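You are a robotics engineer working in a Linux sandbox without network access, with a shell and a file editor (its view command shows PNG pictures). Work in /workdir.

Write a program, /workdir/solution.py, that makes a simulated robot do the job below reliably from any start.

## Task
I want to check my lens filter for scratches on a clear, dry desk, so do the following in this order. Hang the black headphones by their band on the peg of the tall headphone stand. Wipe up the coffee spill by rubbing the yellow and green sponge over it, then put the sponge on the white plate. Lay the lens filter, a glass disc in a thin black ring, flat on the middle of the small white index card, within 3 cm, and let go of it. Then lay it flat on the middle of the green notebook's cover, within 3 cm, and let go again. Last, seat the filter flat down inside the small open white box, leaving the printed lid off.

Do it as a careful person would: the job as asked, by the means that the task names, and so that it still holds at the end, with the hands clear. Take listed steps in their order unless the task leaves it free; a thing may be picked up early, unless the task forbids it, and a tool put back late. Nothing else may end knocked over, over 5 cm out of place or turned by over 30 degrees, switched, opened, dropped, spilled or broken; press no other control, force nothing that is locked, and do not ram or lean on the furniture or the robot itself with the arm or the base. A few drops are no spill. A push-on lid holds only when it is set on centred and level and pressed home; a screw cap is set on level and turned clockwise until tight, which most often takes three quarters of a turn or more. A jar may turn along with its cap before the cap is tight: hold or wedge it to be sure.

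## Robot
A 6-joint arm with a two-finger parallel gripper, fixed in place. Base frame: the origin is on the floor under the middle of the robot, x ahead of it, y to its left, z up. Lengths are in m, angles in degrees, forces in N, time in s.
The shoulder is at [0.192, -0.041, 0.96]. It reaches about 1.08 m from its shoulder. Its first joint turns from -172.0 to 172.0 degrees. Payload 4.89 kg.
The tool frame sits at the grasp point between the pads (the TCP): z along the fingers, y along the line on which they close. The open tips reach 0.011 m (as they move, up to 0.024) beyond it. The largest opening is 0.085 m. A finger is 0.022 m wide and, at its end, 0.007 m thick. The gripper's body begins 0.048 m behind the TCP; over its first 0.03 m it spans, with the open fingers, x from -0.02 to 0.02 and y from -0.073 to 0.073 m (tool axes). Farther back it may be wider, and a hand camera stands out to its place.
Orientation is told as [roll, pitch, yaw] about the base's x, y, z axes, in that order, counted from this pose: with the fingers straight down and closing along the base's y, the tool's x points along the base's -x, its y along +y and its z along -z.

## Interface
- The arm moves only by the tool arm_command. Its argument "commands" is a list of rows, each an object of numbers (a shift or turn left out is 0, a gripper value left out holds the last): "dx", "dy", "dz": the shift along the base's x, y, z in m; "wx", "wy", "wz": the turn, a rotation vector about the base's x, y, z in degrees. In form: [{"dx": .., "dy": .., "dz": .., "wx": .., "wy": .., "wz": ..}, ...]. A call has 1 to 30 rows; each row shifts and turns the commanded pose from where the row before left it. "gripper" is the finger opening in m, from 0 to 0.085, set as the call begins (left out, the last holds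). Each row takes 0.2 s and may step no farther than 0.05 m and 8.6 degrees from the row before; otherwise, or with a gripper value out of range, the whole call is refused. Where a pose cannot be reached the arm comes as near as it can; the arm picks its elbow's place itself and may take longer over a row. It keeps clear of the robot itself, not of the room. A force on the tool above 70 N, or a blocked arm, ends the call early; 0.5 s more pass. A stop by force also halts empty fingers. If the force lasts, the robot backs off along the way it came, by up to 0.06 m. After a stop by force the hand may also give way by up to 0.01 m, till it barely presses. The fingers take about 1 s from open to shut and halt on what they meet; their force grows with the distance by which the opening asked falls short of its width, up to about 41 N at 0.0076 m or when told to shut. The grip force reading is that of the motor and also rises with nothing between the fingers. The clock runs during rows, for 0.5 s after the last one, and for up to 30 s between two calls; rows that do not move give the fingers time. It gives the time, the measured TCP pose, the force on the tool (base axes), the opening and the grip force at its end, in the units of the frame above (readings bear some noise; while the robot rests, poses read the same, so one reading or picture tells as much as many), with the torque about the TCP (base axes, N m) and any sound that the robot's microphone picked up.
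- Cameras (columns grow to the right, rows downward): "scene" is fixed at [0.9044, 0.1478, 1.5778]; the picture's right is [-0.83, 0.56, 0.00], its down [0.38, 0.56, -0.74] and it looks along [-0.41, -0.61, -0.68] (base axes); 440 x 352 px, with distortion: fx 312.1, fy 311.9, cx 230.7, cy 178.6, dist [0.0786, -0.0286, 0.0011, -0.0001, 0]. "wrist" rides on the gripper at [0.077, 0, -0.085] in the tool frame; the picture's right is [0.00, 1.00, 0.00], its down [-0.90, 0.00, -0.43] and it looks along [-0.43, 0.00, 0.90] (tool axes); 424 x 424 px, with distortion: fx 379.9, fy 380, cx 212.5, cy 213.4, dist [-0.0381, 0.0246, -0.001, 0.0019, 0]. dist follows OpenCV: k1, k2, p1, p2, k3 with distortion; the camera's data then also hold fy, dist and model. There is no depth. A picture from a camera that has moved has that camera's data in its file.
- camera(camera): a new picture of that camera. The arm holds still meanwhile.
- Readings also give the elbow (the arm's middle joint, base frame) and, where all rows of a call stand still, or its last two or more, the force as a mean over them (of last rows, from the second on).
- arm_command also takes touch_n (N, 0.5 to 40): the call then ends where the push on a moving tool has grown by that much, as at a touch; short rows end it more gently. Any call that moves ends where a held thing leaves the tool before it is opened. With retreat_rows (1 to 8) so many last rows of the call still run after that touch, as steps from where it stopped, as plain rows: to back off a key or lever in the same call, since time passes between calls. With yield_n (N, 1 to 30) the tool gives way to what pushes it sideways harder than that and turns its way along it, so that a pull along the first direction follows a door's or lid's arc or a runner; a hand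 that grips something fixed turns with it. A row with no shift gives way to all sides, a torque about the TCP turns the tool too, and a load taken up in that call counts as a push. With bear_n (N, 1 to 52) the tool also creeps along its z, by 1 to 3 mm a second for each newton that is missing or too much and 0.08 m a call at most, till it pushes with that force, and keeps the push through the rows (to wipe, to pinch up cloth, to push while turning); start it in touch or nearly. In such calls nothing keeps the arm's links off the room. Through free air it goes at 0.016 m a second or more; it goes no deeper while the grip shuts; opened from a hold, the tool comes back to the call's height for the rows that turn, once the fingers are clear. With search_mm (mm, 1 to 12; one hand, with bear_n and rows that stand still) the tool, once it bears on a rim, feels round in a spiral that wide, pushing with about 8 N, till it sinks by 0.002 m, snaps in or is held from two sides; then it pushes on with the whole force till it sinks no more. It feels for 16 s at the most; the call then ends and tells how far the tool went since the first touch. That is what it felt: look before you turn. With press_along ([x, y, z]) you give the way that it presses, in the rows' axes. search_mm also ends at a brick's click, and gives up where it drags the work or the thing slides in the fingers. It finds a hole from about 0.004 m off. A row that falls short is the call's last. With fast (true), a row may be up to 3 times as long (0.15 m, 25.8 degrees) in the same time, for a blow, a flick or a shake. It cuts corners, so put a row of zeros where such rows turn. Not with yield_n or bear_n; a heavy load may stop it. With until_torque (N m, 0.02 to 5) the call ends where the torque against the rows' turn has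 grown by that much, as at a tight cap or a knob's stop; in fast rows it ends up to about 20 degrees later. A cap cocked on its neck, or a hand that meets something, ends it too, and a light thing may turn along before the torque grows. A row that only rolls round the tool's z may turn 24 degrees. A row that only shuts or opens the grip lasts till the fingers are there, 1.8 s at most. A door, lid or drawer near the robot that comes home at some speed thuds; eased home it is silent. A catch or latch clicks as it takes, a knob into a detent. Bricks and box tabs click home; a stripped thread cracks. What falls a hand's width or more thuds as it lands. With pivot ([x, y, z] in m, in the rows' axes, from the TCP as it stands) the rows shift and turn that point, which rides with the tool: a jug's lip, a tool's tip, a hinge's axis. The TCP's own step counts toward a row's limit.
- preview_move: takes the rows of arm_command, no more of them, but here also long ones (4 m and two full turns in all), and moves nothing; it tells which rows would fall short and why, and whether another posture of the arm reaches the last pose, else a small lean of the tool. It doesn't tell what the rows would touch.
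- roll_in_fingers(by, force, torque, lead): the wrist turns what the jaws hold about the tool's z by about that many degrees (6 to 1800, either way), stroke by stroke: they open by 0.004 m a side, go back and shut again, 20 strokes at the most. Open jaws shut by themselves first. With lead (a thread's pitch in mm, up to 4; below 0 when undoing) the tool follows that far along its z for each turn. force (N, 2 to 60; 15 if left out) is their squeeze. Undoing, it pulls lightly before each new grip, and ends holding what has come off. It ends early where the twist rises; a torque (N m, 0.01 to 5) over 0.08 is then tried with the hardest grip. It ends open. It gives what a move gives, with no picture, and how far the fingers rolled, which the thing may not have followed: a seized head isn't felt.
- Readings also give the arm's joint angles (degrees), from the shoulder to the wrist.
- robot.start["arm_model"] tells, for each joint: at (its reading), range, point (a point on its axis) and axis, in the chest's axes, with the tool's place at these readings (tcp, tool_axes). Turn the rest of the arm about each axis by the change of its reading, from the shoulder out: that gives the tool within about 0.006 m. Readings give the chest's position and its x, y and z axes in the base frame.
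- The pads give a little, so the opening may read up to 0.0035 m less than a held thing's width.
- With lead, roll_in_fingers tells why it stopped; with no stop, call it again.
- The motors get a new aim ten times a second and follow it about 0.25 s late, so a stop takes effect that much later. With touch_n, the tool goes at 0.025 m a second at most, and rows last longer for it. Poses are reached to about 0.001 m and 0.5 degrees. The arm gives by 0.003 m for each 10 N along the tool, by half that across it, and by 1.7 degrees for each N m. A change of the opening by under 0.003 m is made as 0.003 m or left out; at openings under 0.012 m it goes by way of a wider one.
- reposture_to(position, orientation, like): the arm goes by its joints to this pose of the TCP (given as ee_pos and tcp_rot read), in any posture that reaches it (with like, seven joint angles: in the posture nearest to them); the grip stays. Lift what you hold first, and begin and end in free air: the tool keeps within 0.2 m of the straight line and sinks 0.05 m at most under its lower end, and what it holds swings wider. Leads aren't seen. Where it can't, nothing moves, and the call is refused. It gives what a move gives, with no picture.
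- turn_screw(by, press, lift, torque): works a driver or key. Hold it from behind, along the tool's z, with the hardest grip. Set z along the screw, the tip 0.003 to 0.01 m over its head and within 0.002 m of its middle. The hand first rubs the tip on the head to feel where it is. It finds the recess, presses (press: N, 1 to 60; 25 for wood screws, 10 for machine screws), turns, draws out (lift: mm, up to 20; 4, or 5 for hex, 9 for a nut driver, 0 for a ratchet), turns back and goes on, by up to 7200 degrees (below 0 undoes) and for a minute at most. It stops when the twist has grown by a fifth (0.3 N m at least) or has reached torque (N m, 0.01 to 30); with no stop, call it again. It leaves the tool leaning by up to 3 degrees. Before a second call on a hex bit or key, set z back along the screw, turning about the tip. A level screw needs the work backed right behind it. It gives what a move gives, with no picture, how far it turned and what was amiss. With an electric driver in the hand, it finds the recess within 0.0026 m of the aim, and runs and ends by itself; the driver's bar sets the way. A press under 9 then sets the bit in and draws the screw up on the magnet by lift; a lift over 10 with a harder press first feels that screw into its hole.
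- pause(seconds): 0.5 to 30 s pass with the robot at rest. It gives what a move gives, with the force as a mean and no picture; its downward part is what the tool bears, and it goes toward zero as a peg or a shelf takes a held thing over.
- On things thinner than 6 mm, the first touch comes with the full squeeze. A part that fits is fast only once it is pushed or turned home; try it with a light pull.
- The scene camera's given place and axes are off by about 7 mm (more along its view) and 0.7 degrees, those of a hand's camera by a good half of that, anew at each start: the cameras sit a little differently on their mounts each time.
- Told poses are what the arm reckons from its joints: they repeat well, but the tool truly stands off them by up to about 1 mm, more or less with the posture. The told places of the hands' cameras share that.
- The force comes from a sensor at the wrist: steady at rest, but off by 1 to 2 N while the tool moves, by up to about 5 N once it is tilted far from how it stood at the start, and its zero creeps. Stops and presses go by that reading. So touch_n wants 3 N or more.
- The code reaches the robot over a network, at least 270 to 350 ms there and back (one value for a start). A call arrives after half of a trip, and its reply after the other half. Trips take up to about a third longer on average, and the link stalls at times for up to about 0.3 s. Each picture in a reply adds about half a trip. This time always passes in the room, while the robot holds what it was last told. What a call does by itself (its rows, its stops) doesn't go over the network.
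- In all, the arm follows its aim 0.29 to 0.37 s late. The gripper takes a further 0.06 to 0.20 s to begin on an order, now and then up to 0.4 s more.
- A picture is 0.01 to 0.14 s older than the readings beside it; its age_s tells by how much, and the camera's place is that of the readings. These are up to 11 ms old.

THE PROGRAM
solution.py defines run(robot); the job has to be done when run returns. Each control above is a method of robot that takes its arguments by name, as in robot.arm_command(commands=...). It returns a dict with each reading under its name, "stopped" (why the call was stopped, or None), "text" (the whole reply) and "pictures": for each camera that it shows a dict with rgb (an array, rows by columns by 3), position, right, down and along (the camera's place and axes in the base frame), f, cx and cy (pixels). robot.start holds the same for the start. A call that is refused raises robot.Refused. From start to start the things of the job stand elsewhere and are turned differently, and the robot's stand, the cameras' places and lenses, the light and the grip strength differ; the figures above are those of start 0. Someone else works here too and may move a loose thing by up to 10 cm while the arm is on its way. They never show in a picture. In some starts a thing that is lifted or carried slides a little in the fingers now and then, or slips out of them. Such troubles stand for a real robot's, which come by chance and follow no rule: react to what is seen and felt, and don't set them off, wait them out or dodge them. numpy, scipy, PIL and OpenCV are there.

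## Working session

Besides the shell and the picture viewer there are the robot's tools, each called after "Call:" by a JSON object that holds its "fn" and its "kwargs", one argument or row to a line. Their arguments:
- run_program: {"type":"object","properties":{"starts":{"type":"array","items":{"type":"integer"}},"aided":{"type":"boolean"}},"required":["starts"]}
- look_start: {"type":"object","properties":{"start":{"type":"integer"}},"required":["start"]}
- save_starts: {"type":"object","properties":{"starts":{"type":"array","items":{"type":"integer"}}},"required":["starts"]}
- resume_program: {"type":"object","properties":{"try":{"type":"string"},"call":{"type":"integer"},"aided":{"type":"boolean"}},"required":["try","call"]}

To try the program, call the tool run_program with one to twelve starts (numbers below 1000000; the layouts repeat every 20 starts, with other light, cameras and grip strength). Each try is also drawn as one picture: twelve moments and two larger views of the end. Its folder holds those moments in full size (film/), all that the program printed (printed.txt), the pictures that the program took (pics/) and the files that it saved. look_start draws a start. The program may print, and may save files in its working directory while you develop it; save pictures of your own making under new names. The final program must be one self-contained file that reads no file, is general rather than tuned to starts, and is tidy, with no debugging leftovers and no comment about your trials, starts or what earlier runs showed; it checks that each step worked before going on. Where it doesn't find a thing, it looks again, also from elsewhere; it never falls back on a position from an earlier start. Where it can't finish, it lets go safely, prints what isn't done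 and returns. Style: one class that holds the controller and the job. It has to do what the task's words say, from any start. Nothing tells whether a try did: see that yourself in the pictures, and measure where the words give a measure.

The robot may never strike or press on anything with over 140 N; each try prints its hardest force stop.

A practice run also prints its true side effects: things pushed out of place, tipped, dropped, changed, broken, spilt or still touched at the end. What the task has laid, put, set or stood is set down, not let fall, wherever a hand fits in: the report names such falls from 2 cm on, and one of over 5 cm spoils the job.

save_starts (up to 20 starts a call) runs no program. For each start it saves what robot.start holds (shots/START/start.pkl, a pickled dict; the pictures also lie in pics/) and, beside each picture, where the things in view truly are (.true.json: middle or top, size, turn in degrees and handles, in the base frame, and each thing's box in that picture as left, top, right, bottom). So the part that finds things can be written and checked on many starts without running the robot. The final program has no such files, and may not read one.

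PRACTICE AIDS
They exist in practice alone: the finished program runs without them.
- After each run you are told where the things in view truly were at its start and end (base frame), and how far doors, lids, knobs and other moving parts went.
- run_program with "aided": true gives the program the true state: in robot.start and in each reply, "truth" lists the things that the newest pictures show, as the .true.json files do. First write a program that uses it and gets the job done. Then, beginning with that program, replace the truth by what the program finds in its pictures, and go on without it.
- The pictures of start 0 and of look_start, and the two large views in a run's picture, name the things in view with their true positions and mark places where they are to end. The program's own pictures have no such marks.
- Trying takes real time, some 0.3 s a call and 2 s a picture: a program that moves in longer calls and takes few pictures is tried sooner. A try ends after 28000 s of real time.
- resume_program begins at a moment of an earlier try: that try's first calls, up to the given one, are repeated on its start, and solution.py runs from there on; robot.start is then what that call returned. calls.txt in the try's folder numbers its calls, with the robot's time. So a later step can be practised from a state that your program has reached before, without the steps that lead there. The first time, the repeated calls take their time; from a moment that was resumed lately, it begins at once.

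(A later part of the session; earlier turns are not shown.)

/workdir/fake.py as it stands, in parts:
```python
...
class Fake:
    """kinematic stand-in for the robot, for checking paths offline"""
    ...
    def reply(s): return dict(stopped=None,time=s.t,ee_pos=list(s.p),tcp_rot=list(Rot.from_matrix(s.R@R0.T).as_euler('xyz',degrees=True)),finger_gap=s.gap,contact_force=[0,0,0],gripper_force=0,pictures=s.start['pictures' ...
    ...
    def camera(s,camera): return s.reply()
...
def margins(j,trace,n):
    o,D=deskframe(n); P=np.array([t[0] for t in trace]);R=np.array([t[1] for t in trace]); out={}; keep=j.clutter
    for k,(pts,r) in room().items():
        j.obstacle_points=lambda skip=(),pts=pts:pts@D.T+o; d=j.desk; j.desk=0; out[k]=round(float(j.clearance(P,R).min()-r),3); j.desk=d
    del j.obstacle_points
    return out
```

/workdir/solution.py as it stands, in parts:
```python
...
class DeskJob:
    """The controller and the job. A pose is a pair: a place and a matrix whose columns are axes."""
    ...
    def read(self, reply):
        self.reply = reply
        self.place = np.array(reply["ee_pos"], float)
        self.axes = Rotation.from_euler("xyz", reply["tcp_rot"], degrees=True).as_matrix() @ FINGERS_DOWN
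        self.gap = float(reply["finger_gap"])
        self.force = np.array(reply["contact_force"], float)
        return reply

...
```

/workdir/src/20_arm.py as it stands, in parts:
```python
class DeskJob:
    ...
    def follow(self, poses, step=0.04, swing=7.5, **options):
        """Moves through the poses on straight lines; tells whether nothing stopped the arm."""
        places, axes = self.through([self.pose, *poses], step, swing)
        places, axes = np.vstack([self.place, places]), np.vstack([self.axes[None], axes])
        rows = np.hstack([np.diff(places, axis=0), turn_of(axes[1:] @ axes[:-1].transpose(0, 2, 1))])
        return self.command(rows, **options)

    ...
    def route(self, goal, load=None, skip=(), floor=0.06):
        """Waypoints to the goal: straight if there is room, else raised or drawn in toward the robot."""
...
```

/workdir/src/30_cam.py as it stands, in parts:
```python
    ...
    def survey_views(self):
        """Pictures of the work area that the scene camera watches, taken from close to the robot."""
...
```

```bash
cd /workdir; cat src/00_head.py src/20_arm.py src/30_cam.py /tmp/stub.py
```

```text
"""Hang up the headphones, wipe up the spill, and take the lens filter to card, notebook and box."""
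import itertools
from types import SimpleNamespace as Record

import cv2
import numpy as np
from scipy.optimize import least_squares
from scipy.spatial import cKDTree
from scipy.spatial.transform import Rotation

UP = np.array([0.0, 0.0, 1.0])
FINGERS_DOWN = np.diag([-1.0, 1.0, -1.0])
ROW_KEYS = ("dx", "dy", "dz", "wx", "wy", "wz")

# The arm's links (m) and the joint ranges that the planner allows itself (degrees).
UPPER_ARM, FOREARM, SIDE_OFFSET, WRIST_LINK, TOOL_LENGTH = 0.425, 0.392, 0.134, 0.1, 0.242
JOINT_LOW = np.array([-165.0, -50.0, 12.0, -55.0, 25.0, -170.0])
JOINT_HIGH = np.array([165.0, 100.0, 156.0, 268.0, 155.0, 170.0])
OPEN = 0.085

# The wrist camera in the tool frame: its place and its right, down and viewing axes.
CAMERA_PLACE = np.array([0.077, 0.0, -0.085])
CAMERA_AXES = np.array([[0.0, 1.0, 0.0], [-0.9027, 0.0, -0.4303], [-0.4303, 0.0, 0.9027]])

USUAL_DESK_HEIGHT = 0.75


def unit(v):
    v = np.asarray(v, float)
    return v / np.maximum(np.linalg.norm(v, axis=-1, keepdims=True), 1e-12)


def dot(a, b):
    return np.sum(a * b, axis=-1)


def turn(vector):
    """The rotation matrix of a rotation vector in degrees."""
    return Rotation.from_rotvec(np.asarray(vector, float), degrees=True).as_matrix()


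def turn_of(matrix):
    return Rotation.from_matrix(matrix).as_rotvec(degrees=True)


def heading(degrees):
    a = np.radians(degrees)
    return np.stack([np.cos(a), np.sin(a), np.zeros_like(a)], axis=-1)


def bearing(v):
    return np.degrees(np.arctan2(v[..., 1], v[..., 0]))


def level(v):
    return np.asarray(v, float) * [1.0, 1.0, 0.0]


def axes_from(z, x):
    """Right-handed axes (as columns) with the given z, and x as near as may be to the given x."""
    z, x = np.broadcast_arrays(unit(z), np.asarray(x, float))
    x = unit(x - z * dot(x, z)[..., None])
    return np.stack([x, np.cross(z, x), z], axis=-1)


def placed(pose, points):
    """Points given in a frame (place, axes), told in that frame's parent."""
    return np.asarray(points, float) @ pose[1].T + pose[0]


def within(pose, points):
    return (np.asarray(points, float) - pose[0]) @ pose[1]


def compose(outer, inner):
    return placed(outer, inner[0]), outer[1] @ inner[1]


def inverse(pose):
    return -pose[0] @ pose[1], pose[1].T


def grid(*values):
    """All combinations of the values, one array for each argument."""
    return [g.ravel() for g in np.meshgrid(*[np.asarray(v, float) for v in values], indexing="ij")]


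class DeskJob:
    """The controller and the job. A pose is a pair: a place and a matrix whose columns are axes."""

    def __init__(self, robot):
        self.robot = robot
        self.read(robot.start)
        self.shoulder = np.array(robot.start["chest position"]) + robot.start["arm_model"]["point"][0]
        self.desk = USUAL_DESK_HEIGHT
        self.mount_error = np.zeros(6)
        self.clutter = np.zeros((0, 3))
        self.desk_outline = None
        self.things = {}
        self.held = None
        self.hung = False

    # ------------------------------------------------------------------ arm model

    def read(self, reply):
        self.reply = reply
        self.place = np.array(reply["ee_pos"], float)
        self.axes = Rotation.from_euler("xyz", reply["tcp_rot"], degrees=True).as_matrix() @ FINGERS_DOWN
        self.gap = float(reply["finger_gap"])
        self.force = np.array(reply["contact_force"], float)
        return reply

    @property
    def pose(self):
        return self.place, self.axes

    def arm_plane(self, place, along):
        """The arm's forward and left directions, and the wrist link's, for tools pointing along."""
        wrist = place - TOOL_LENGTH * along - self.shoulder
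        radius = np.maximum(np.hypot(wrist[..., 0], wrist[..., 1]), SIDE_OFFSET + 1e-3)
        forward = heading(bearing(wrist) - np.degrees(np.arcsin(SIDE_OFFSET / radius)))
        left = np.cross(UP, forward)
        return forward, left, unit(np.cross(along, left))

    def posture(self, place, axes):
        """Inverse kinematics, elbow up, for any number of tool poses."""
        along, tool_x = axes[..., 2], axes[..., 0]
        forward, left, link = self.arm_plane(place, along)
        wrist = place - TOOL_LENGTH * along
        arm = wrist - WRIST_LINK * link - self.shoulder
        out, high = dot(arm, forward), arm[..., 2]
        bend = np.arccos(np.clip((out ** 2 + high ** 2 - UPPER_ARM ** 2 - FOREARM ** 2)
                                 / (2 * UPPER_ARM * FOREARM), -1, 1))
        lean = np.arctan2(out, high) - np.arctan2(FOREARM * np.sin(bend), UPPER_ARM + FOREARM * np.cos(bend))
        link_lean = (np.arctan2(dot(link, forward), link[..., 2]) + np.pi / 2) % (2 * np.pi) - np.pi / 2
        joints = np.degrees(np.stack([
            np.arctan2(forward[..., 1], forward[..., 0]), lean, bend, lean + bend + np.pi / 2 - link_lean,
            np.arccos(np.clip(dot(along, left), -1, 1)),
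            np.arctan2(dot(np.cross(tool_x, link), along), -dot(tool_x, link))], axis=-1))
        return Record(
            joints=joints, left=left, link=link, wrist=wrist,
            elbow=self.shoulder + UPPER_ARM * (np.sin(lean)[..., None] * forward + np.cos(lean)[..., None] * UP),
            forearm_end=self.shoulder + out[..., None] * forward + high[..., None] * UP,
            reached=np.all((joints >= JOINT_LOW) & (joints <= JOINT_HIGH), axis=-1) & (out > 0.12))

    def axes_with_roll(self, place, along, roll):
        """The tool's axes when it points along and the last joint stands at roll."""
        link = self.arm_plane(place, along)[2]
        a = np.radians(roll)[..., None]
        return axes_from(along, -(link * np.cos(a) + np.cross(along, link) * np.sin(a)))

    @staticmethod
    def tip_length(gap):
        """How far the finger tips reach beyond the TCP at this opening."""
        return float(np.interp(gap, [0.0, 0.015, 0.04, 0.058, 0.067, 0.075, 0.085],
                               [0.0245, 0.0245, 0.0225, 0.0188, 0.0166, 0.0144, 0.011]))

    def hand_balls(self, gap):
        """Balls (x, y, z, radius) in the tool frame that cover the hand and its camera."""
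        balls = [(0, 0, -0.085, 0.04), (0.05, 0, -0.11, 0.025), (0.08, 0, -0.097, 0.032)]
        for side in (-1, 1):
            balls += [(0, side * (gap / 2 + 0.004), self.tip_length(gap) - 0.011, 0.011),
                      (0, side * (gap / 2 + 0.008), -0.012, 0.013),
                      (0, side * (gap / 2 + 0.016), -0.036, 0.017),
                      (0, side * (0.032 + gap / 4), -0.066, 0.022)]
        return np.array(balls, float)

    def arm_balls(self, arm, along):
        """Centres and radii of balls that cover the links from the elbow to the flange."""
        centres = [arm.elbow + f * (arm.forearm_end - arm.elbow) for f in (0, 0.25, 0.5, 0.7, 0.85)]
        centres += [arm.forearm_end + d * arm.left for d in (-0.015, 0.06)]
        centres += [arm.wrist - d * arm.link for d in (0.11, 0.055)]
        centres += [arm.wrist + d * along for d in (-0.02, 0.04, 0.1)]
        return np.stack(centres, axis=-2), np.array([0.06] + [0.043] * 4 + [0.049] * 5 + [0.043] * 2)

    def clearance(self, place, axes, gap=None, load=None, skip=()):
        """The least distance of arm, hand and load (balls in the tool frame) from what stands about.

        It is negative for poses out of reach. Nearness to the desk counts for the arm's links alone.
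        """
        place, axes = np.reshape(place, (-1, 3)), np.reshape(axes, (-1, 3, 3))
        arm = self.posture(place, axes)
        centres, radii = self.arm_balls(arm, axes[..., 2])
        least = np.min(centres[..., 2] - radii, axis=-1) - (self.desk + 0.02)
        balls = self.hand_balls(self.gap if gap is None else gap)
        if load is not None:
            balls = np.vstack([balls, load])
        centres = np.concatenate([centres, place[:, None] + balls[:, :3] @ axes.transpose(0, 2, 1)], axis=1)
        radii = np.r_[radii, balls[:, 3]]
        points = self.obstacle_points(skip)
        if len(points):
            distance = cKDTree(points).query(centres, distance_upper_bound=0.2)[0]
            least = np.minimum(least, np.min(distance - radii, axis=-1))
        return np.where(arm.reached, np.minimum(least, 0.1), -1.0)

    # ------------------------------------------------------------------ motion

    def between(self, start, end, step, swing):
        """Poses on a straight line, the tool turning the way that its last joint allows."""
        ends = self.posture(np.array([start[0], end[0]]), np.array([start[1], end[1]])).joints
        angle = np.degrees(np.arccos(np.clip(start[1][:, 2] @ end[1][:, 2], -1, 1)))
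        count = max(np.linalg.norm(end[0] - start[0]) / step, angle / swing, 1)
        while True:
            f = np.linspace(0, 1, int(np.ceil(count)) + 1)
            places = start[0] + f[:, None] * (end[0] - start[0])
            along = unit(start[1][:, 2] + f[:, None] * (end[1][:, 2] - start[1][:, 2]))
            axes = self.axes_with_roll(places, along, ends[0, 5] + f * (ends[1, 5] - ends[0, 5]))
            largest = np.linalg.norm(turn_of(axes[1:] @ axes[:-1].transpose(0, 2, 1)), axis=-1).max()
            if largest <= swing or count > 200:
                return places[1:], axes[1:]
            count = np.ceil(count) * min(largest / swing, 2.0) + 0.5

    def through(self, poses, step=0.04, swing=7.5):
        legs = [self.between(a, b, step, swing) for a, b in zip(poses, poses[1:])]
        return np.vstack([leg[0] for leg in legs]), np.vstack([leg[1] for leg in legs])

    def command(self, rows, **options):
        """Sends rows of six numbers; tells whether they all ran."""
        for first in range(0, len(rows), 30):
            commands = [dict(zip(ROW_KEYS, map(float, row))) for row in rows[first:first + 30]]
            if self.read(self.robot.arm_command(commands=commands, **options))["stopped"]:
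                return False
        return True

    def follow(self, poses, step=0.04, swing=7.5, **options):
        """Moves through the poses on straight lines; tells whether nothing stopped the arm."""
        places, axes = self.through([self.pose, *poses], step, swing)
        places, axes = np.vstack([self.place, places]), np.vstack([self.axes[None], axes])
        rows = np.hstack([np.diff(places, axis=0), turn_of(axes[1:] @ axes[:-1].transpose(0, 2, 1))])
        return self.command(rows, **options)

    def shift(self, by, step=0.02, **options):
        return self.follow([(self.place + by, self.axes)], step, **options)

    def grip(self, gap):
        self.command(np.zeros((4, 6)), gripper=float(np.clip(gap, 0.0, OPEN)))

    def route(self, goal, load=None, skip=(), floor=0.06):
        """Waypoints to the goal: straight if there is room, else raised or drawn in toward the robot."""
        wanted = min(0.03, *(self.clearance(*pose, load=load, skip=skip)[0] - 0.004 for pose in (self.pose, goal)))
        lowest = min(self.desk + floor, self.place[2], goal[0][2]) - 0.002
        best = None
        for rise, draw_in in [(0, 0), (0, 0.08), (0.08, 0), (0.08, 0.08), (0, 0.16), (0.16, 0.08),
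                              (0.08, 0.16), (0.2, 0.2), (0.3, 0.12), (0.1, 0.28), (0.3, 0.28)]:
            poses = []
            for place, axes in (self.pose, goal) if rise or draw_in else ():
                out = level(place - self.shoulder)
                via = place - unit(out) * np.clip(np.linalg.norm(out) - 0.4, 0, draw_in)
                via[2] = max(place[2], min(place[2] + rise, self.desk + 0.45))
                poses.append((via, axes))
            poses.append(goal)
            places, axes = self.through([self.pose, *poses], 0.02, 6.0)
            room = self.clearance(places, axes, load=load, skip=skip).min()
            if places[:, 2].min() < lowest:
                continue
            if best is None or room > best[0]:
                best = room, poses
            if room >= max(wanted, 0.0):
                break
        return best[1] if best[0] > min(wanted, 0.0) - 0.002 and best[0] > -0.5 else None

    # ------------------------------------------------------------------ pictures

    def view_of(self, picture):
        """A picture with its camera's geometry; a wrist picture also knows where the hand hides it."""
        view = Record(
            rgb=np.asarray(picture["rgb"]), told_place=np.array(picture["position"], float),
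            told_axes=Rotation.from_matrix([picture[k] for k in ("right", "down", "along")]).as_matrix(),
            matrix=np.array([[picture["f"], 0, picture["cx"]],
                             [0, picture.get("fy", picture["f"]), picture["cy"]], [0, 0, 1.0]]),
            dist=np.array(picture.get("dist", np.zeros(5)), float), tool=self.pose, gap=self.gap, maps={})
        view.place, view.axes = view.told_place, view.told_axes
        return view

    def correct(self, view, error):
        """Sets a wrist view's camera pose, given the error of the camera's mount."""
        view.place = view.told_place + error[:3] @ view.told_axes
        view.axes = Rotation.from_rotvec(error[3:]).as_matrix() @ view.told_axes
        return view

    def photograph(self):
        picture = self.robot.camera(camera="wrist")["pictures"]["wrist"]
        return self.correct(self.view_of(picture), self.mount_error)

    @staticmethod
    def project(view, points):
        c = (np.asarray(points, float) - view.place) @ view.axes.T
        depth = np.maximum(c[..., 2], 1e-3)
        x, y = c[..., 0] / depth, c[..., 1] / depth
        k1, k2, p1, p2, k3 = view.dist
        r2 = np.minimum(x * x + y * y, 1.0)
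        gain = 1 + r2 * (k1 + r2 * (k2 + r2 * k3))
        near = r2 < 1.0
        u = x * gain + near * (2 * p1 * x * y + p2 * (r2 + 2 * x * x))
        v = y * gain + near * (p1 * (r2 + 2 * y * y) + 2 * p2 * x * y)
        m = view.matrix
        return np.clip(np.stack([m[0, 0] * u + m[0, 2], m[1, 1] * v + m[1, 2]], axis=-1), -5e3, 5e3)

    @staticmethod
    def rays(view, pixels):
        flat = cv2.undistortPoints(np.asarray(pixels, float).reshape(-1, 1, 2), view.matrix, view.dist)[:, 0]
        return unit(np.c_[flat, np.ones(len(flat))] @ view.axes)

    def on_plane(self, view, pixels, height):
        rays = self.rays(view, pixels)
        return view.place + rays * ((height - view.place[2]) / np.minimum(rays[:, 2], -1e-3))[:, None]

    def camera_poses(self, places, target, roll, above_centre=0.0):
        """Tool poses that put the wrist camera at the places, with the target so far above its centre."""
        sight = unit(target - places)
        outward = unit(level(target - self.shoulder))
        down = axes_from(sight, outward + 0.7 * UP)
        a = np.radians(roll)[..., None]
        down = axes_from(sight, down[..., 0] * np.cos(a) + down[..., 1] * np.sin(a))[..., 0]
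        b = np.radians(above_centre)
        along, down = sight * np.cos(b) + down * np.sin(b), down * np.cos(b) - sight * np.sin(b)
        axes = np.stack([np.cross(down, along), down, along], axis=-1) @ CAMERA_AXES
        axes = axes_from(axes[..., 2], axes[..., 0])
        return places - axes @ CAMERA_PLACE, axes

    def survey_views(self):
        """Pictures of the work area that the scene camera watches, taken from close to the robot."""
        scene = self.view_of(self.robot.start["pictures"]["scene"])
        centre = self.on_plane(scene, [scene.matrix[:2, 2]], self.desk)[0]
        ahead = bearing(centre - self.shoulder)
        stations = [(30, 50, 0.62, 0, 0), (30, 22, 0.66, 0, 0), (30, 8, 1.0, 0.17, -150),
                    (0, 15, 1.0, 0.17, -150), (0, -25, 1.0, 0.17, -150), (0, 2, 0.62, 0, -60), (0, -24, 0.7, 0, 0),
                    (-28, -50, 0.62, 0, 0), (-28, -25, 0.75, 0, 50), (-28, -35, 1.0, 0.17, 150),
                    (-28, -10, 1.0, 0.17, 150)]
        if bearing(turn(-ahead * UP) @ (self.place - self.shoulder)) < 0:
            stations.reverse()
        views = []
        for station, aim, distance, height, roll in stations:
            target = level(self.shoulder) + heading(ahead + aim) * distance + UP * (self.desk + height)
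            places = (level(self.shoulder) + UP * (self.desk + 0.5)
                      + heading(ahead + station) * np.arange(0.38, 0.52, 0.02)[:, None])
            places, axes = self.camera_poses(places, target, np.full(len(places), float(roll)), 3.0)
            usable = self.posture(places, axes).reached & (np.linalg.norm(level(places - self.shoulder), axis=1) > 0.42)
            if usable.any() and self.travel((places[usable][0], axes[usable][0])):
                views.append(self.photograph())
        return views

    def obstacle_points(self, skip=()): return self.clutter
    def travel(self, goal):
        r=self.route(goal)
        return r is not None and self.follow(r)
def run(robot):
    import pickle
    j=DeskJob(robot); v=j.survey_views(); print(len(v), j.reply['time'])
    pickle.dump(v,open('survey.pkl','wb'))
```

```bash
cd /workdir; cat tools.py fake.py
```

```text
import pickle, json, numpy as np, cv2
def load(s):
    st=pickle.load(open(f'/workdir/shots/{s}/start.pkl','rb'))
    tr=json.load(open(f'/workdir/shots/{s}/pics/000_scene.true.json'))['things']
    return st,{t['name']:t for t in tr}
def save(p,rgb): cv2.imwrite(p,np.ascontiguousarray(rgb[...,::-1]))
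def mosaic(ims,n,scale=1.0,labels=None):
    out=[]
    for i,im in enumerate(ims):
        im=cv2.resize(im,None,fx=scale,fy=scale,interpolation=cv2.INTER_CUBIC if scale>1 else cv2.INTER_AREA)
        im=np.ascontiguousarray(im)
        if labels is not None: cv2.putText(im,str(labels[i]),(4,18),0,0.6,(255,255,0),2)
        out.append(im)
    H=max(i.shape[0] for i in out);W=max(i.shape[1] for i in out)
    m=np.zeros((H*((len(out)+n-1)//n),W*n,3),np.uint8)
    for i,im in enumerate(out):
        m[H*(i//n):H*(i//n)+im.shape[0],W*(i%n):W*(i%n)+im.shape[1]]=im
    return m
from scipy.spatial.transform import Rotation as Rot
def rz(a): return Rot.from_euler('z',a,degrees=True).as_matrix()
def Kd(p): return np.array([[p['f'],0,p['cx']],[0,p.get('fy',p['f']),p['cy']],[0,0,1.]]),np.array(p['dist'],float)
def camR(p): return np.array([p['right'],p['down'],p['along']],float)
def rays(p,uv):
    K,d=Kd(p); n=cv2.undistortPoints(np.array(uv,float).reshape(-1,1,2),K,d).reshape(-1,2)
    r=np.c_[n,np.ones(len(n))]@camR(p); return r/np.linalg.norm(r,axis=1)[:,None]
def proj(p,X):
    X=np.asarray(X,float); c=(X-np.array(p['position']))@camR(p).T; K,d=Kd(p)
    z=np.maximum(c[...,2],1e-3); x=np.clip(c[...,0]/z,-1.3,1.3); y=np.clip(c[...,1]/z,-1.3,1.3); r2=x*x+y*y
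    k=1+d[0]*r2+d[1]*r2*r2+d[4]*r2**3
    return np.stack([K[0,0]*(x*k+2*d[2]*x*y+d[3]*(r2+2*x*x))+K[0,2],K[1,1]*(y*k+d[2]*(r2+2*y*y)+2*d[3]*x*y)+K[1,2]],-1)
def tri(obs):
    A=np.zeros((3,3));b=np.zeros(3)
    for o,r in obs:
        M=np.eye(3)-np.outer(r,r);A+=M;b+=M@o
    X=np.linalg.solve(A,b); return X,[float(np.round(np.linalg.norm(np.cross(X-o,r)),4)) for o,r in obs]
def deskframe(s):
    S=load(s%20)[1]['headphone stand']; return np.r_[S.get('top',S.get('centre'))[:2],0],rz(S['yaw'])
def todesk(p,s):
    o,D=deskframe(s); q=dict(p); q['position']=D.T@(np.array(p['position'])-o)
    for k in('right','down','along'): q[k]=D.T@np.array(p[k])
    return q
def ortho(p,x0,x1,y0,y1,z,res):
    xs=np.arange(x0,x1,res);ys=np.arange(y1,y0,-res);X,Y=np.meshgrid(xs,ys)
    uv=proj(p,np.stack([X,Y,np.full_like(X,z)],-1)).astype(np.float32)
    return cv2.remap(p['rgb'],uv[...,0],uv[...,1],cv2.INTER_CUBIC)
import numpy as np
from tools import *
R0=np.diag([-1.,1,-1])
class Fake:
    """kinematic stand-in for the robot, for checking paths offline"""
    class Refused(Exception): pass
    def __init__(s,n):
        s.start=load(n%20)[0]; s.p=np.array(s.start['ee_pos']); s.R=Rot.from_euler('xyz',s.start['tcp_rot'],degrees=True).as_matrix()@R0; s.gap=0.085; s.t=0; s.trace=[]
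    def reply(s): return dict(stopped=None,time=s.t,ee_pos=list(s.p),tcp_rot=list(Rot.from_matrix(s.R@R0.T).as_euler('xyz',degrees=True)),finger_gap=s.gap,contact_force=[0,0,0],gripper_force=0,pictures=s.start['pictures'],text='')
    def arm_command(s,commands,gripper=None,**k):
        assert len(commands)<=30
        if gripper is not None: s.gap=gripper
        for c in commands:
            d=np.array([c.get(k,0) for k in('dx','dy','dz')]);w=np.array([c.get(k,0) for k in('wx','wy','wz')])
            assert np.linalg.norm(d)<=0.05 and np.linalg.norm(w)<=8.6,(d,w)
            s.p=s.p+d; s.R=Rot.from_rotvec(w,degrees=True).as_matrix()@s.R; s.t+=0.2; s.trace.append((s.p,s.R))
        s.t+=1; return s.reply()
    def camera(s,camera): return s.reply()
def room():
    x=np.linspace(0.217,1.03,60); y=np.polyval(np.polyfit([0.217,0.606,1.03],[-0.044,0.068,0.06],2),x)
    mon=np.array([[a,b,z] for a,b in zip(x,y) for z in np.linspace(0.9,1.265,25)])
    mic=np.array([0.717,-0.54,1.157])+np.linspace(0,1,10)[:,None]*[0.15,0.1,0.03]
    stand=np.vstack([np.c_[np.zeros(20),np.full(20,0.044),np.linspace(0.76,1.03,20)],np.c_[np.zeros(10),np.linspace(-0.04,0.05,10),np.full(10,1.025)]])
    return dict(mon=(mon,0.0),mic=(mic,0.035),stand=(stand,0.015))
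def margins(j,trace,n):
    o,D=deskframe(n); P=np.array([t[0] for t in trace]);R=np.array([t[1] for t in trace]); out={}; keep=j.clutter
    for k,(pts,r) in room().items():
        j.obstacle_points=lambda skip=(),pts=pts:pts@D.T+o; d=j.desk; j.desk=0; out[k]=round(float(j.clearance(P,R).min()-r),3); j.desk=d
    del j.obstacle_points
    return out
```

View /workdir/start0/pics/000_scene.png

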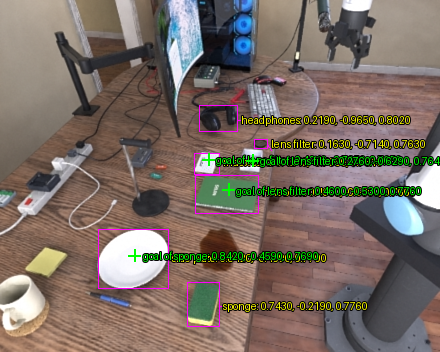

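```bash
cd /workdir; cat base.py e3.py e4.py; ls runs/*; cat shots/0/pics/000_scene.true.json | head -c 3000
```

```text
import pickle, time, numpy as np, cv2
from scipy.spatial.transform import Rotation as Rot
R0=np.diag([-1.,1,-1])
def rz(a): return Rot.from_euler('z',a,degrees=True).as_matrix()
def rv(v): return Rot.from_rotvec(np.asarray(v,float),degrees=True).as_matrix()
class B:
    def __init__(s,robot):
        s.r=robot; s.take(robot.start); s.n=0; s.log=[]
        s.cp,s.cR=s.p.copy(),s.R.copy()
    def take(s,o):
        s.o=o; s.p=np.array(o['ee_pos'],float); s.R=Rot.from_euler('xyz',o['tcp_rot'],degrees=True).as_matrix()@R0
        return o
    def show(s,tag=''):
        o=s.o; print(tag,'t',o['time'],'p',o['ee_pos'],'cmd-meas',np.round((s.cp-s.p)*1000,1),'rot',o['tcp_rot'],'F',o['contact_force'],'M',o['moment'],'gap',o['finger_gap'],o['gripper_force'],'q',o.get('joint angles'),'stop',o['stopped'],list(o.get('pictures',{})))
    def move(s,p=None,R=None,step=0.04,turn=8.0,zeros=0,**kw):
        p=s.cp if p is None else np.array(p,float); R=s.cR if R is None else R
        d=p-s.cp; w=Rot.from_matrix(R@s.cR.T).as_rotvec(degrees=True)
        n=max(1,int(np.ceil(max(np.linalg.norm(d)/step,np.linalg.norm(w)/turn))))
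        rows=[dict(zip(('dx','dy','dz','wx','wy','wz'),map(float,np.r_[d,w]/n)))]*n+[dict(dx=0.)]*zeros
        for i in range(0,len(rows),30):
            o=s.take(s.r.arm_command(commands=rows[i:i+30],**kw))
            if o['stopped']:
                s.cp,s.cR=s.p.copy(),s.R.copy(); return o
        s.cp,s.cR=p,R
        return o
    def grip(s,g,n=5): return s.take(s.r.arm_command(commands=[dict(dx=0.)]*n,gripper=g))
    def pic(s,cam='wrist',tag=''):
        o=s.r.camera(camera=cam); p=dict(o['pictures'][cam]); p.update(tag=tag,tcp=s.p.copy(),R=s.R.copy(),truth=o.get('truth'),cam=cam)
        s.log.append(p); pickle.dump(s.log,open('log.pkl','wb')); return p
def truth(o): 
    t=o['truth']; t=t['things'] if isinstance(t,dict) else t
    return {x['name']:x for x in t}
Z=np.array([0,0,1.])
BASE=np.array([0.06,0,0.96])
def ik(p,R):
    t=R[:,2]; w=p-0.242*t-BASE; r=np.hypot(w[0],w[1])
    if r<0.2: return None
    q1=np.arctan2(w[1],w[0])-np.arcsin(0.134/r)
    u=np.array([np.cos(q1),np.sin(q1),0]); v=np.array([-u[1],u[0],0])
    a=np.cross(t,v); a/=np.linalg.norm(a)
    w1=w-0.1*a; x,z=w1@u,w1[2]; d=np.hypot(x,z)
    c=(d*d-0.425**2-0.392**2)/(2*0.425*0.392)
    if c>1: return None
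    q4=np.arccos(c); q2=np.arctan2(x,z)-np.arctan2(0.392*np.sin(q4),0.425+0.392*np.cos(q4))
    aa=np.arctan2(a@u,a[2]); aa=(aa+np.pi/2)%(2*np.pi)-np.pi/2
    q5=q2+q4+np.pi/2-aa; q6=np.arccos(t@v); X=R[:,0]
    q7=np.arctan2(np.cross(-X,a)@-t,-X@a)
    el=BASE+0.425*(np.sin(q2)*u+np.cos(q2)*Z)
    return np.degrees([q1,q2,0,q4,q5,q6,q7]),dict(el=el,w1=BASE+x*u+z*Z,w2=BASE+w1,w3=BASE+w,v=v)
CAM=np.array([0.077,0,-0.085]); CR=np.array([[0,1,0],[-0.9027,0,-0.4303],[-0.4303,0,0.9027]])
def campose(c,target,down):
    al=np.array(target,float)-c; al/=np.linalg.norm(al); dn=np.array(down,float); dn=dn-al*(dn@al); dn/=np.linalg.norm(dn)
    R=np.array([np.cross(dn,al),dn,al]).T@CR
    return c-R@CAM,R
def goto(b,p,R,**kw):
    r=ik(p,R)
    if r is None or r[0][3]<8 or abs(r[0][6])>172: print('unreach',p,None if r is None else r[0].round()); return False
    b.cp,b.cR=b.p.copy(),b.R.copy()
    b.move(p,R,**kw); return True
def frame(p,t,q7):
    w=p-0.242*t-BASE; q1=np.arctan2(w[1],w[0])-np.arcsin(0.134/np.hypot(w[0],w[1])); v=np.array([-np.sin(q1),np.cos(q1),0])
    a=np.cross(t,v); a/=np.linalg.norm(a); X=-(rv(t*q7)@a)
    return np.array([X,np.cross(t,X),t]).T
def path(b,p,R,step=0.03,turn=6.0,zeros=0,**kw):
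    p0,Ra=b.cp,b.cR; qa=ik(p0,Ra)[0][6]; r=ik(p,R); qb=r[0][6]; assert abs(qb)<174,qb
    ang=np.degrees(np.arccos(np.clip(Ra[:,2]@R[:,2],-1,1)))
    n=int(np.ceil(max(np.linalg.norm(p-p0)/step,(abs(qb-qa)+ang+abs(r[0][0]-ik(p0,Ra)[0][0]))/turn,1)))
    rows=[];pp,RR=p0,Ra
    for i in range(1,n+1):
        f=i/n; t=Ra[:,2]*(1-f)+R[:,2]*f; t/=np.linalg.norm(t); pi=p0+(p-p0)*f; Ri=frame(pi,t,qa+(qb-qa)*f)
        rows.append(dict(zip(('dx','dy','dz','wx','wy','wz'),map(float,np.r_[pi-pp,Rot.from_matrix(Ri@RR.T).as_rotvec(degrees=True)])))); pp,RR=pi,Ri
    rows+=[dict(dx=0.)]*zeros
    for i in range(0,len(rows),30):
        o=b.take(b.r.arm_command(commands=rows[i:i+30],**kw))
        if o['stopped']: b.cp,b.cR=b.p.copy(),b.R.copy(); return o
    b.cp,b.cR=p,R; return o
def tool(t,x):
    t=np.array(t,float); t/=np.linalg.norm(t); x=np.array(x,float); x=x-t*(x@t); x/=np.linalg.norm(x); return np.array([x,np.cross(t,x),t]).T
def run(robot):
    b=B(robot); T=truth(robot.start)
    S=T['headphone stand']; o=np.r_[S.get('top',S.get('centre'))[:2],0]; D=rz(S['yaw'])
    W=lambda x,y,z:o+D@np.array([x,y,z])
    V=lambda a:D@np.array([np.cos(np.radians(a)),np.sin(np.radians(a)),0])
    C=W(0.585,-0.105,0.76); al=-48
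    g=C+V(38+al)*0.085+Z*0.024
    R=tool(-Z,V(38+al+90))
    path(b,W(0.3,-0.3,1.05),tool(-Z,V(-90)))
    path(b,g+Z*0.13,R,gripper=0.05); b.show('hover'); b.pic('wrist','hover')
    b.move(g,step=0.02,zeros=2); b.show('down'); b.pic('wrist','down')
    b.grip(0.0,6); b.show('grip'); b.pic('wrist','grip')
    b.move(g+Z*0.03,step=0.01,zeros=3); b.show('lift'); b.pic('wrist','lift')
    b.move(g+Z*0.15,step=0.02,zeros=3); b.show('lift2'); b.pic('wrist','lift2');b.pic('scene','lift2')
    pit=np.radians(12); eu=V(38)*np.cos(pit)-Z*np.sin(pit); en=Z*np.cos(pit)+V(38)*np.sin(pit); HR=np.array([eu,np.cross(en,eu),en]).T
    apex=C+V(38)*0.075+Z*0.016
    HT=np.array([Z,np.cross(-V(90),Z),-V(90)]).T; HT=rv(V(0)*-8)@HT
    Q=HT@HR.T; Rh=Q@R; off=Q@(g-apex)
    print('hang ik',ik(W(0,0,1.036)+off,Rh))
    path(b,W(0.42,-0.25,1.05),rv(np.degrees(Rot.from_matrix(Rh@R.T).as_rotvec())*0.5)@R,step=0.02,turn=4,zeros=3); b.show('half'); b.pic('wrist','half');b.pic('scene','half')
    path(b,W(0,-0.13,1.066)+off,Rh,step=0.02,turn=4,zeros=3); b.show('pre'); b.pic('wrist','pre');b.pic('scene','pre')
    b.move(W(0,0.0,1.066)+off,step=0.015,zeros=3); b.show('in'); b.pic('wrist','in');b.pic('scene','in')
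    for i in range(12):
        b.move(b.cp-Z*0.004,step=0.004,zeros=3); b.show('low')
        if i==0: f0=b.o['contact_force'][2]
        if b.o['contact_force'][2]-f0>2: break
    b.pic('wrist','low')
    b.grip(0.05,6); b.show('open'); b.pic('wrist','open')
    b.move(b.cp-Rh[:,2]*0.12,step=0.015,zeros=3); b.show('back'); b.pic('wrist','back');b.pic('scene','back')
    path(b,W(0.1,-0.3,1.15),tool(-Z,V(-90)));b.pic('wrist','top')
def run(robot):
    b=B(robot); T=truth(robot.start)
    S=T['headphone stand']; o=np.r_[S.get('top',S.get('centre'))[:2],0]; D=rz(S['yaw'])
    W=lambda x,y,z:o+D@np.array([x,y,z])
    V=lambda a:D@np.array([np.cos(np.radians(a)),np.sin(np.radians(a)),0])
    sp=T['sponge']; c=np.array(sp['corners']); e=[c[1]-c[0],c[2]-c[1]]; e=max(e,key=np.linalg.norm); e[2]=0
    if e@V(-90)<0:e=-e
    R=tool(-Z,e); g=np.r_[sp['centre'][:2],0.76+0.024]
    path(b,g+Z*0.12,R); b.pic('wrist','hover')
    b.move(g,step=0.02,zeros=2); b.show('down')
    for w in(0.058,0.052,0.046,0.04):
        b.grip(w,4); b.show('grip%g'%w)
    b.pic('wrist','grip')
    b.move(g+Z*0.05,step=0.02,zeros=3); b.show('lift'); b.pic('wrist','lift')
    R=tool(-Z,V(-90))
    path(b,W(-0.14,-0.25,1.0),R); b.pic('wrist','over')
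    s0=W(-0.19,-0.28,0.80)
    path(b,s0,R,zeros=3); b.show('above')
    b.move(s0-Z*0.025,step=0.005,touch_n=3); b.show('touch')
    for f in(4,8):
        b.take(robot.arm_command(commands=[dict(dx=0.)]*5,bear_n=f)); b.show('bear%g'%f)
    b.pic('wrist','pressed')
    d=V(0)*0.015
    b.take(robot.arm_command(commands=[dict(dx=d[0],dy=d[1])]*5,bear_n=6)); b.show('wipe'); print(b.o['text'])
    b.cp,b.cR=b.p.copy(),R
    b.move(b.p+Z*0.04); b.move(W(-0.14,-0.25,1.0)); b.pic('wrist','w1'); b.pic('scene','w1')
    b.move(s0,zeros=2); b.move(s0-Z*0.025,step=0.005,touch_n=3); b.show('touch')
    b.take(robot.arm_command(commands=([dict(dx=d[0],dy=d[1])]*5+[dict(dx=-d[0],dy=-d[1])]*5)*2,bear_n=6)); b.show('wipe')
    b.cp,b.cR=b.p.copy(),R
    b.move(b.p+Z*0.04); b.move(W(-0.14,-0.25,1.0)); b.pic('wrist','w2'); b.pic('scene','w2')
    P=np.array(T['side plate']['centre']); path(b,np.r_[P[:2],0.83],R,zeros=2); b.move(b.cp-Z*0.05,step=0.005,touch_n=3); b.show('plate')
    b.grip(0.085); b.move(b.p+Z*0.15); b.pic('wrist','plate')
    F=np.array(T['lens filter']['centre']); bx=T['lens box']; y=rz(bx['yaw'])[:,0]; x=np.cross(y,-Z)
    if x@V(-90)<0:x=-x
    R=tool(-Z,x)
    path(b,W(0,-0.25,1.0),R)
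    path(b,np.r_[F[:2],0.87],R,gripper=0.075); b.pic('wrist','fhover')
    b.move(np.r_[F[:2],0.79],zeros=2); b.show('f')
    b.move(np.r_[F[:2],0.765],step=0.004,touch_n=3); b.show('ftouch')
    b.take(robot.pause(seconds=0.5)); b.show('ftouch'); b.cp=b.p.copy()
    b.move(b.p+Z*0.005,zeros=2); b.show('up')
    b.grip(0.055); b.show('fgrip'); b.pic('wrist','fgrip')
    b.move(b.cp+Z*0.08,step=0.02,zeros=2); b.show('flift'); b.pic('wrist','flift')
    X=np.array(bx['top']); b.move(np.r_[X[:2],0.84],step=0.02,zeros=2); b.pic('wrist','bhover')
    b.move(np.r_[X[:2],0.79],step=0.01,zeros=2); b.show('b');b.move(np.r_[X[:2],0.77],step=0.004,touch_n=3); b.show('btouch'); b.pic('wrist','btouch')
    b.grip(0.067); b.show('bopen'); b.move(b.p+Z*0.1,step=0.01,zeros=1); b.pic('wrist','bend')
runs/002_start0:
calls.txt
film
film.png
log.pkl
pics
printed.txt
solution.py

runs/003_start10:
calls.txt
film
film.png
log.pkl
pics
printed.txt
solution.py

runs/004_start10:
calls.txt
film
film.png
log.pkl
pics
printed.txt
solution.py

runs/005_start10:
calls.txt
film
film.png
log.pkl
pics
printed.txt
solution.py
{"time_s": 0.0, "things": [{"name": "headphones", "centre": [0.219, -0.965, 0.802], "size": [0.218, 0.187, 0.085], "yaw": -135.0, "tilt": 0, "foot_top_z": [0.759, 0.846], "box": [199, 105, 237, 131]}, {"name": "headphone stand", "top": [0.704, -0.648, 1.036], "size": [0.022, 0.072], "yaw": -135.0}, {"name": "sponge", "centre": [0.743, -0.219, 0.776], "corners": [[0.732, -0.272, 0.763], [0.795, -0.209, 0.763], [0.753, -0.166, 0.763], [0.69, -0.23, 0.789]], "top_z": 0.792, "box": [187, 282, 219, 326]}, {"name": "side plate", "centre": [0.842, -0.459, 0.77], "size": [0.2, 0.197, 0.02], "yaw": -135.0, "tilt": 0, "foot_top_z": [0.76, 0.78], "box": [98, 229, 168, 288]}, {"name": "lens filter",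 "centre": [0.163, -0.714, 0.763], "size": [0.06, 0.058, 0.007], "yaw": -135.0, "tilt": 0, "foot_top_z": [0.76, 0.767], "box": [254, 139, 267, 148]}, {"name": "index card", "centre": [0.424, -0.735, 0.761], "size": [0.127, 0.076, 0.002], "yaw": -135.0, "tilt": 0, "foot_top_z": [0.759, 0.763], "box": [194, 153, 219, 174]}, {"name": "notebook", "centre": [0.46, -0.53, 0.766], "size": [0.155, 0.21, 0.013], "yaw": -135.0, "tilt": 0, "foot_top_z": [0.76, 0.773], "box": [195, 175, 258, 213]}, {"name": "lens box", "top": [0.276, -0.629, 0.764], "size": [0.098, 0.073], "yaw": -135.0}]}
```

```bash
cd /workdir; cat > build.sh <<'E'
#!/bin/bash
# usage: build.sh [devfile]  -> solution.py
cd /workdir; cat src/*.py > solution.py; [ -n "$1" ] && cat "$@" >> solution.py; python -m py_compile solution.py && wc -l solution.py
E
chmod +x build.sh; cp /tmp/stub.py stub.py
cat > t_sv.py <<'E'
import importlib,sys,numpy as np
import solution as S
from fake import *
for n in range(20):
    r=Fake(n); j=S.DeskJob(r); v=j.survey_views(); j.desk=0.76
    print(n,len(v),round(r.t),margins(j,r.trace,n))
E
python - <<'E'
import re
s=open('/workdir/src/30_cam.py').read()
s=s.replace("""(-28, -50, 0.62, 0, 0), (-28, -25, 0.75, 0, 50), (-28, -35, 1.0, 0.17, 150),
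                    (-28, -10, 1.0, 0.17, 150)]""","""(-28, -50, 0.62, 0, 0), (-28, -25, 0.75, 0, 50), (-28, -25, 1.0, 0.15, 120)]""")
open('/workdir/src/30_cam.py','w').write(s)
E
./build.sh stub.py; python t_sv.py
```

```text
349 solution.py
0 10 37 {'mon': 0.1, 'mic': 0.065, 'stand': 0.085}
1 10 30 {'mon': 0.1, 'mic': 0.065, 'stand': 0.085}
2 10 37 {'mon': 0.1, 'mic': 0.065, 'stand': 0.085}
3 10 36 {'mon': 0.1, 'mic': 0.065, 'stand': 0.085}
4 10 30 {'mon': 0.1, 'mic': 0.065, 'stand': 0.085}
5 10 31 {'mon': 0.1, 'mic': 0.065, 'stand': 0.085}
6 10 37 {'mon': 0.1, 'mic': 0.065, 'stand': 0.085}
7 10 35 {'mon': 0.1, 'mic': 0.065, 'stand': 0.085}
8 10 35 {'mon': 0.1, 'mic': 0.065, 'stand': 0.085}
9 10 30 {'mon': 0.1, 'mic': 0.065, 'stand': 0.085}
10 10 31 {'mon': 0.1, 'mic': 0.065, 'stand': 0.085}
11 10 37 {'mon': 0.1, 'mic': 0.065, 'stand': 0.085}
12 10 30 {'mon': 0.1, 'mic': 0.065, 'stand': 0.085}
13 10 35 {'mon': 0.1, 'mic': 0.065, 'stand': 0.085}
14 10 31 {'mon': 0.1, 'mic': 0.065, 'stand': 0.085}
15 10 35 {'mon': 0.1, 'mic': 0.065, 'stand': 0.085}
16 10 37 {'mon': 0.1, 'mic': 0.065, 'stand': 0.085}
17 10 37 {'mon': 0.1, 'mic': 0.065, 'stand': 0.085}
18 10 30 {'mon': 0.1, 'mic': 0.065, 'stand': 0.085}
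19 10 37 {'mon': 0.1, 'mic': 0.065, 'stand': 0.085}
```

```bash
cd /workdir; cat > stub.py <<'E'

    def obstacle_points(self, skip=()): return self.clutter
    def travel(self, goal):
        r=self.route(goal)
        return r is not None and self.follow(r)
def run(robot):
    import pickle
    j=DeskJob(robot); v=j.survey_views(); print(len(v), j.reply['time'])
    sc=robot.camera(camera='scene')
    pickle.dump(dict(views=v,start=dict(robot.start),scene=dict(sc)),open('survey.pkl','wb'))
E
./build.sh stub.py
```

```text
351 solution.py
```

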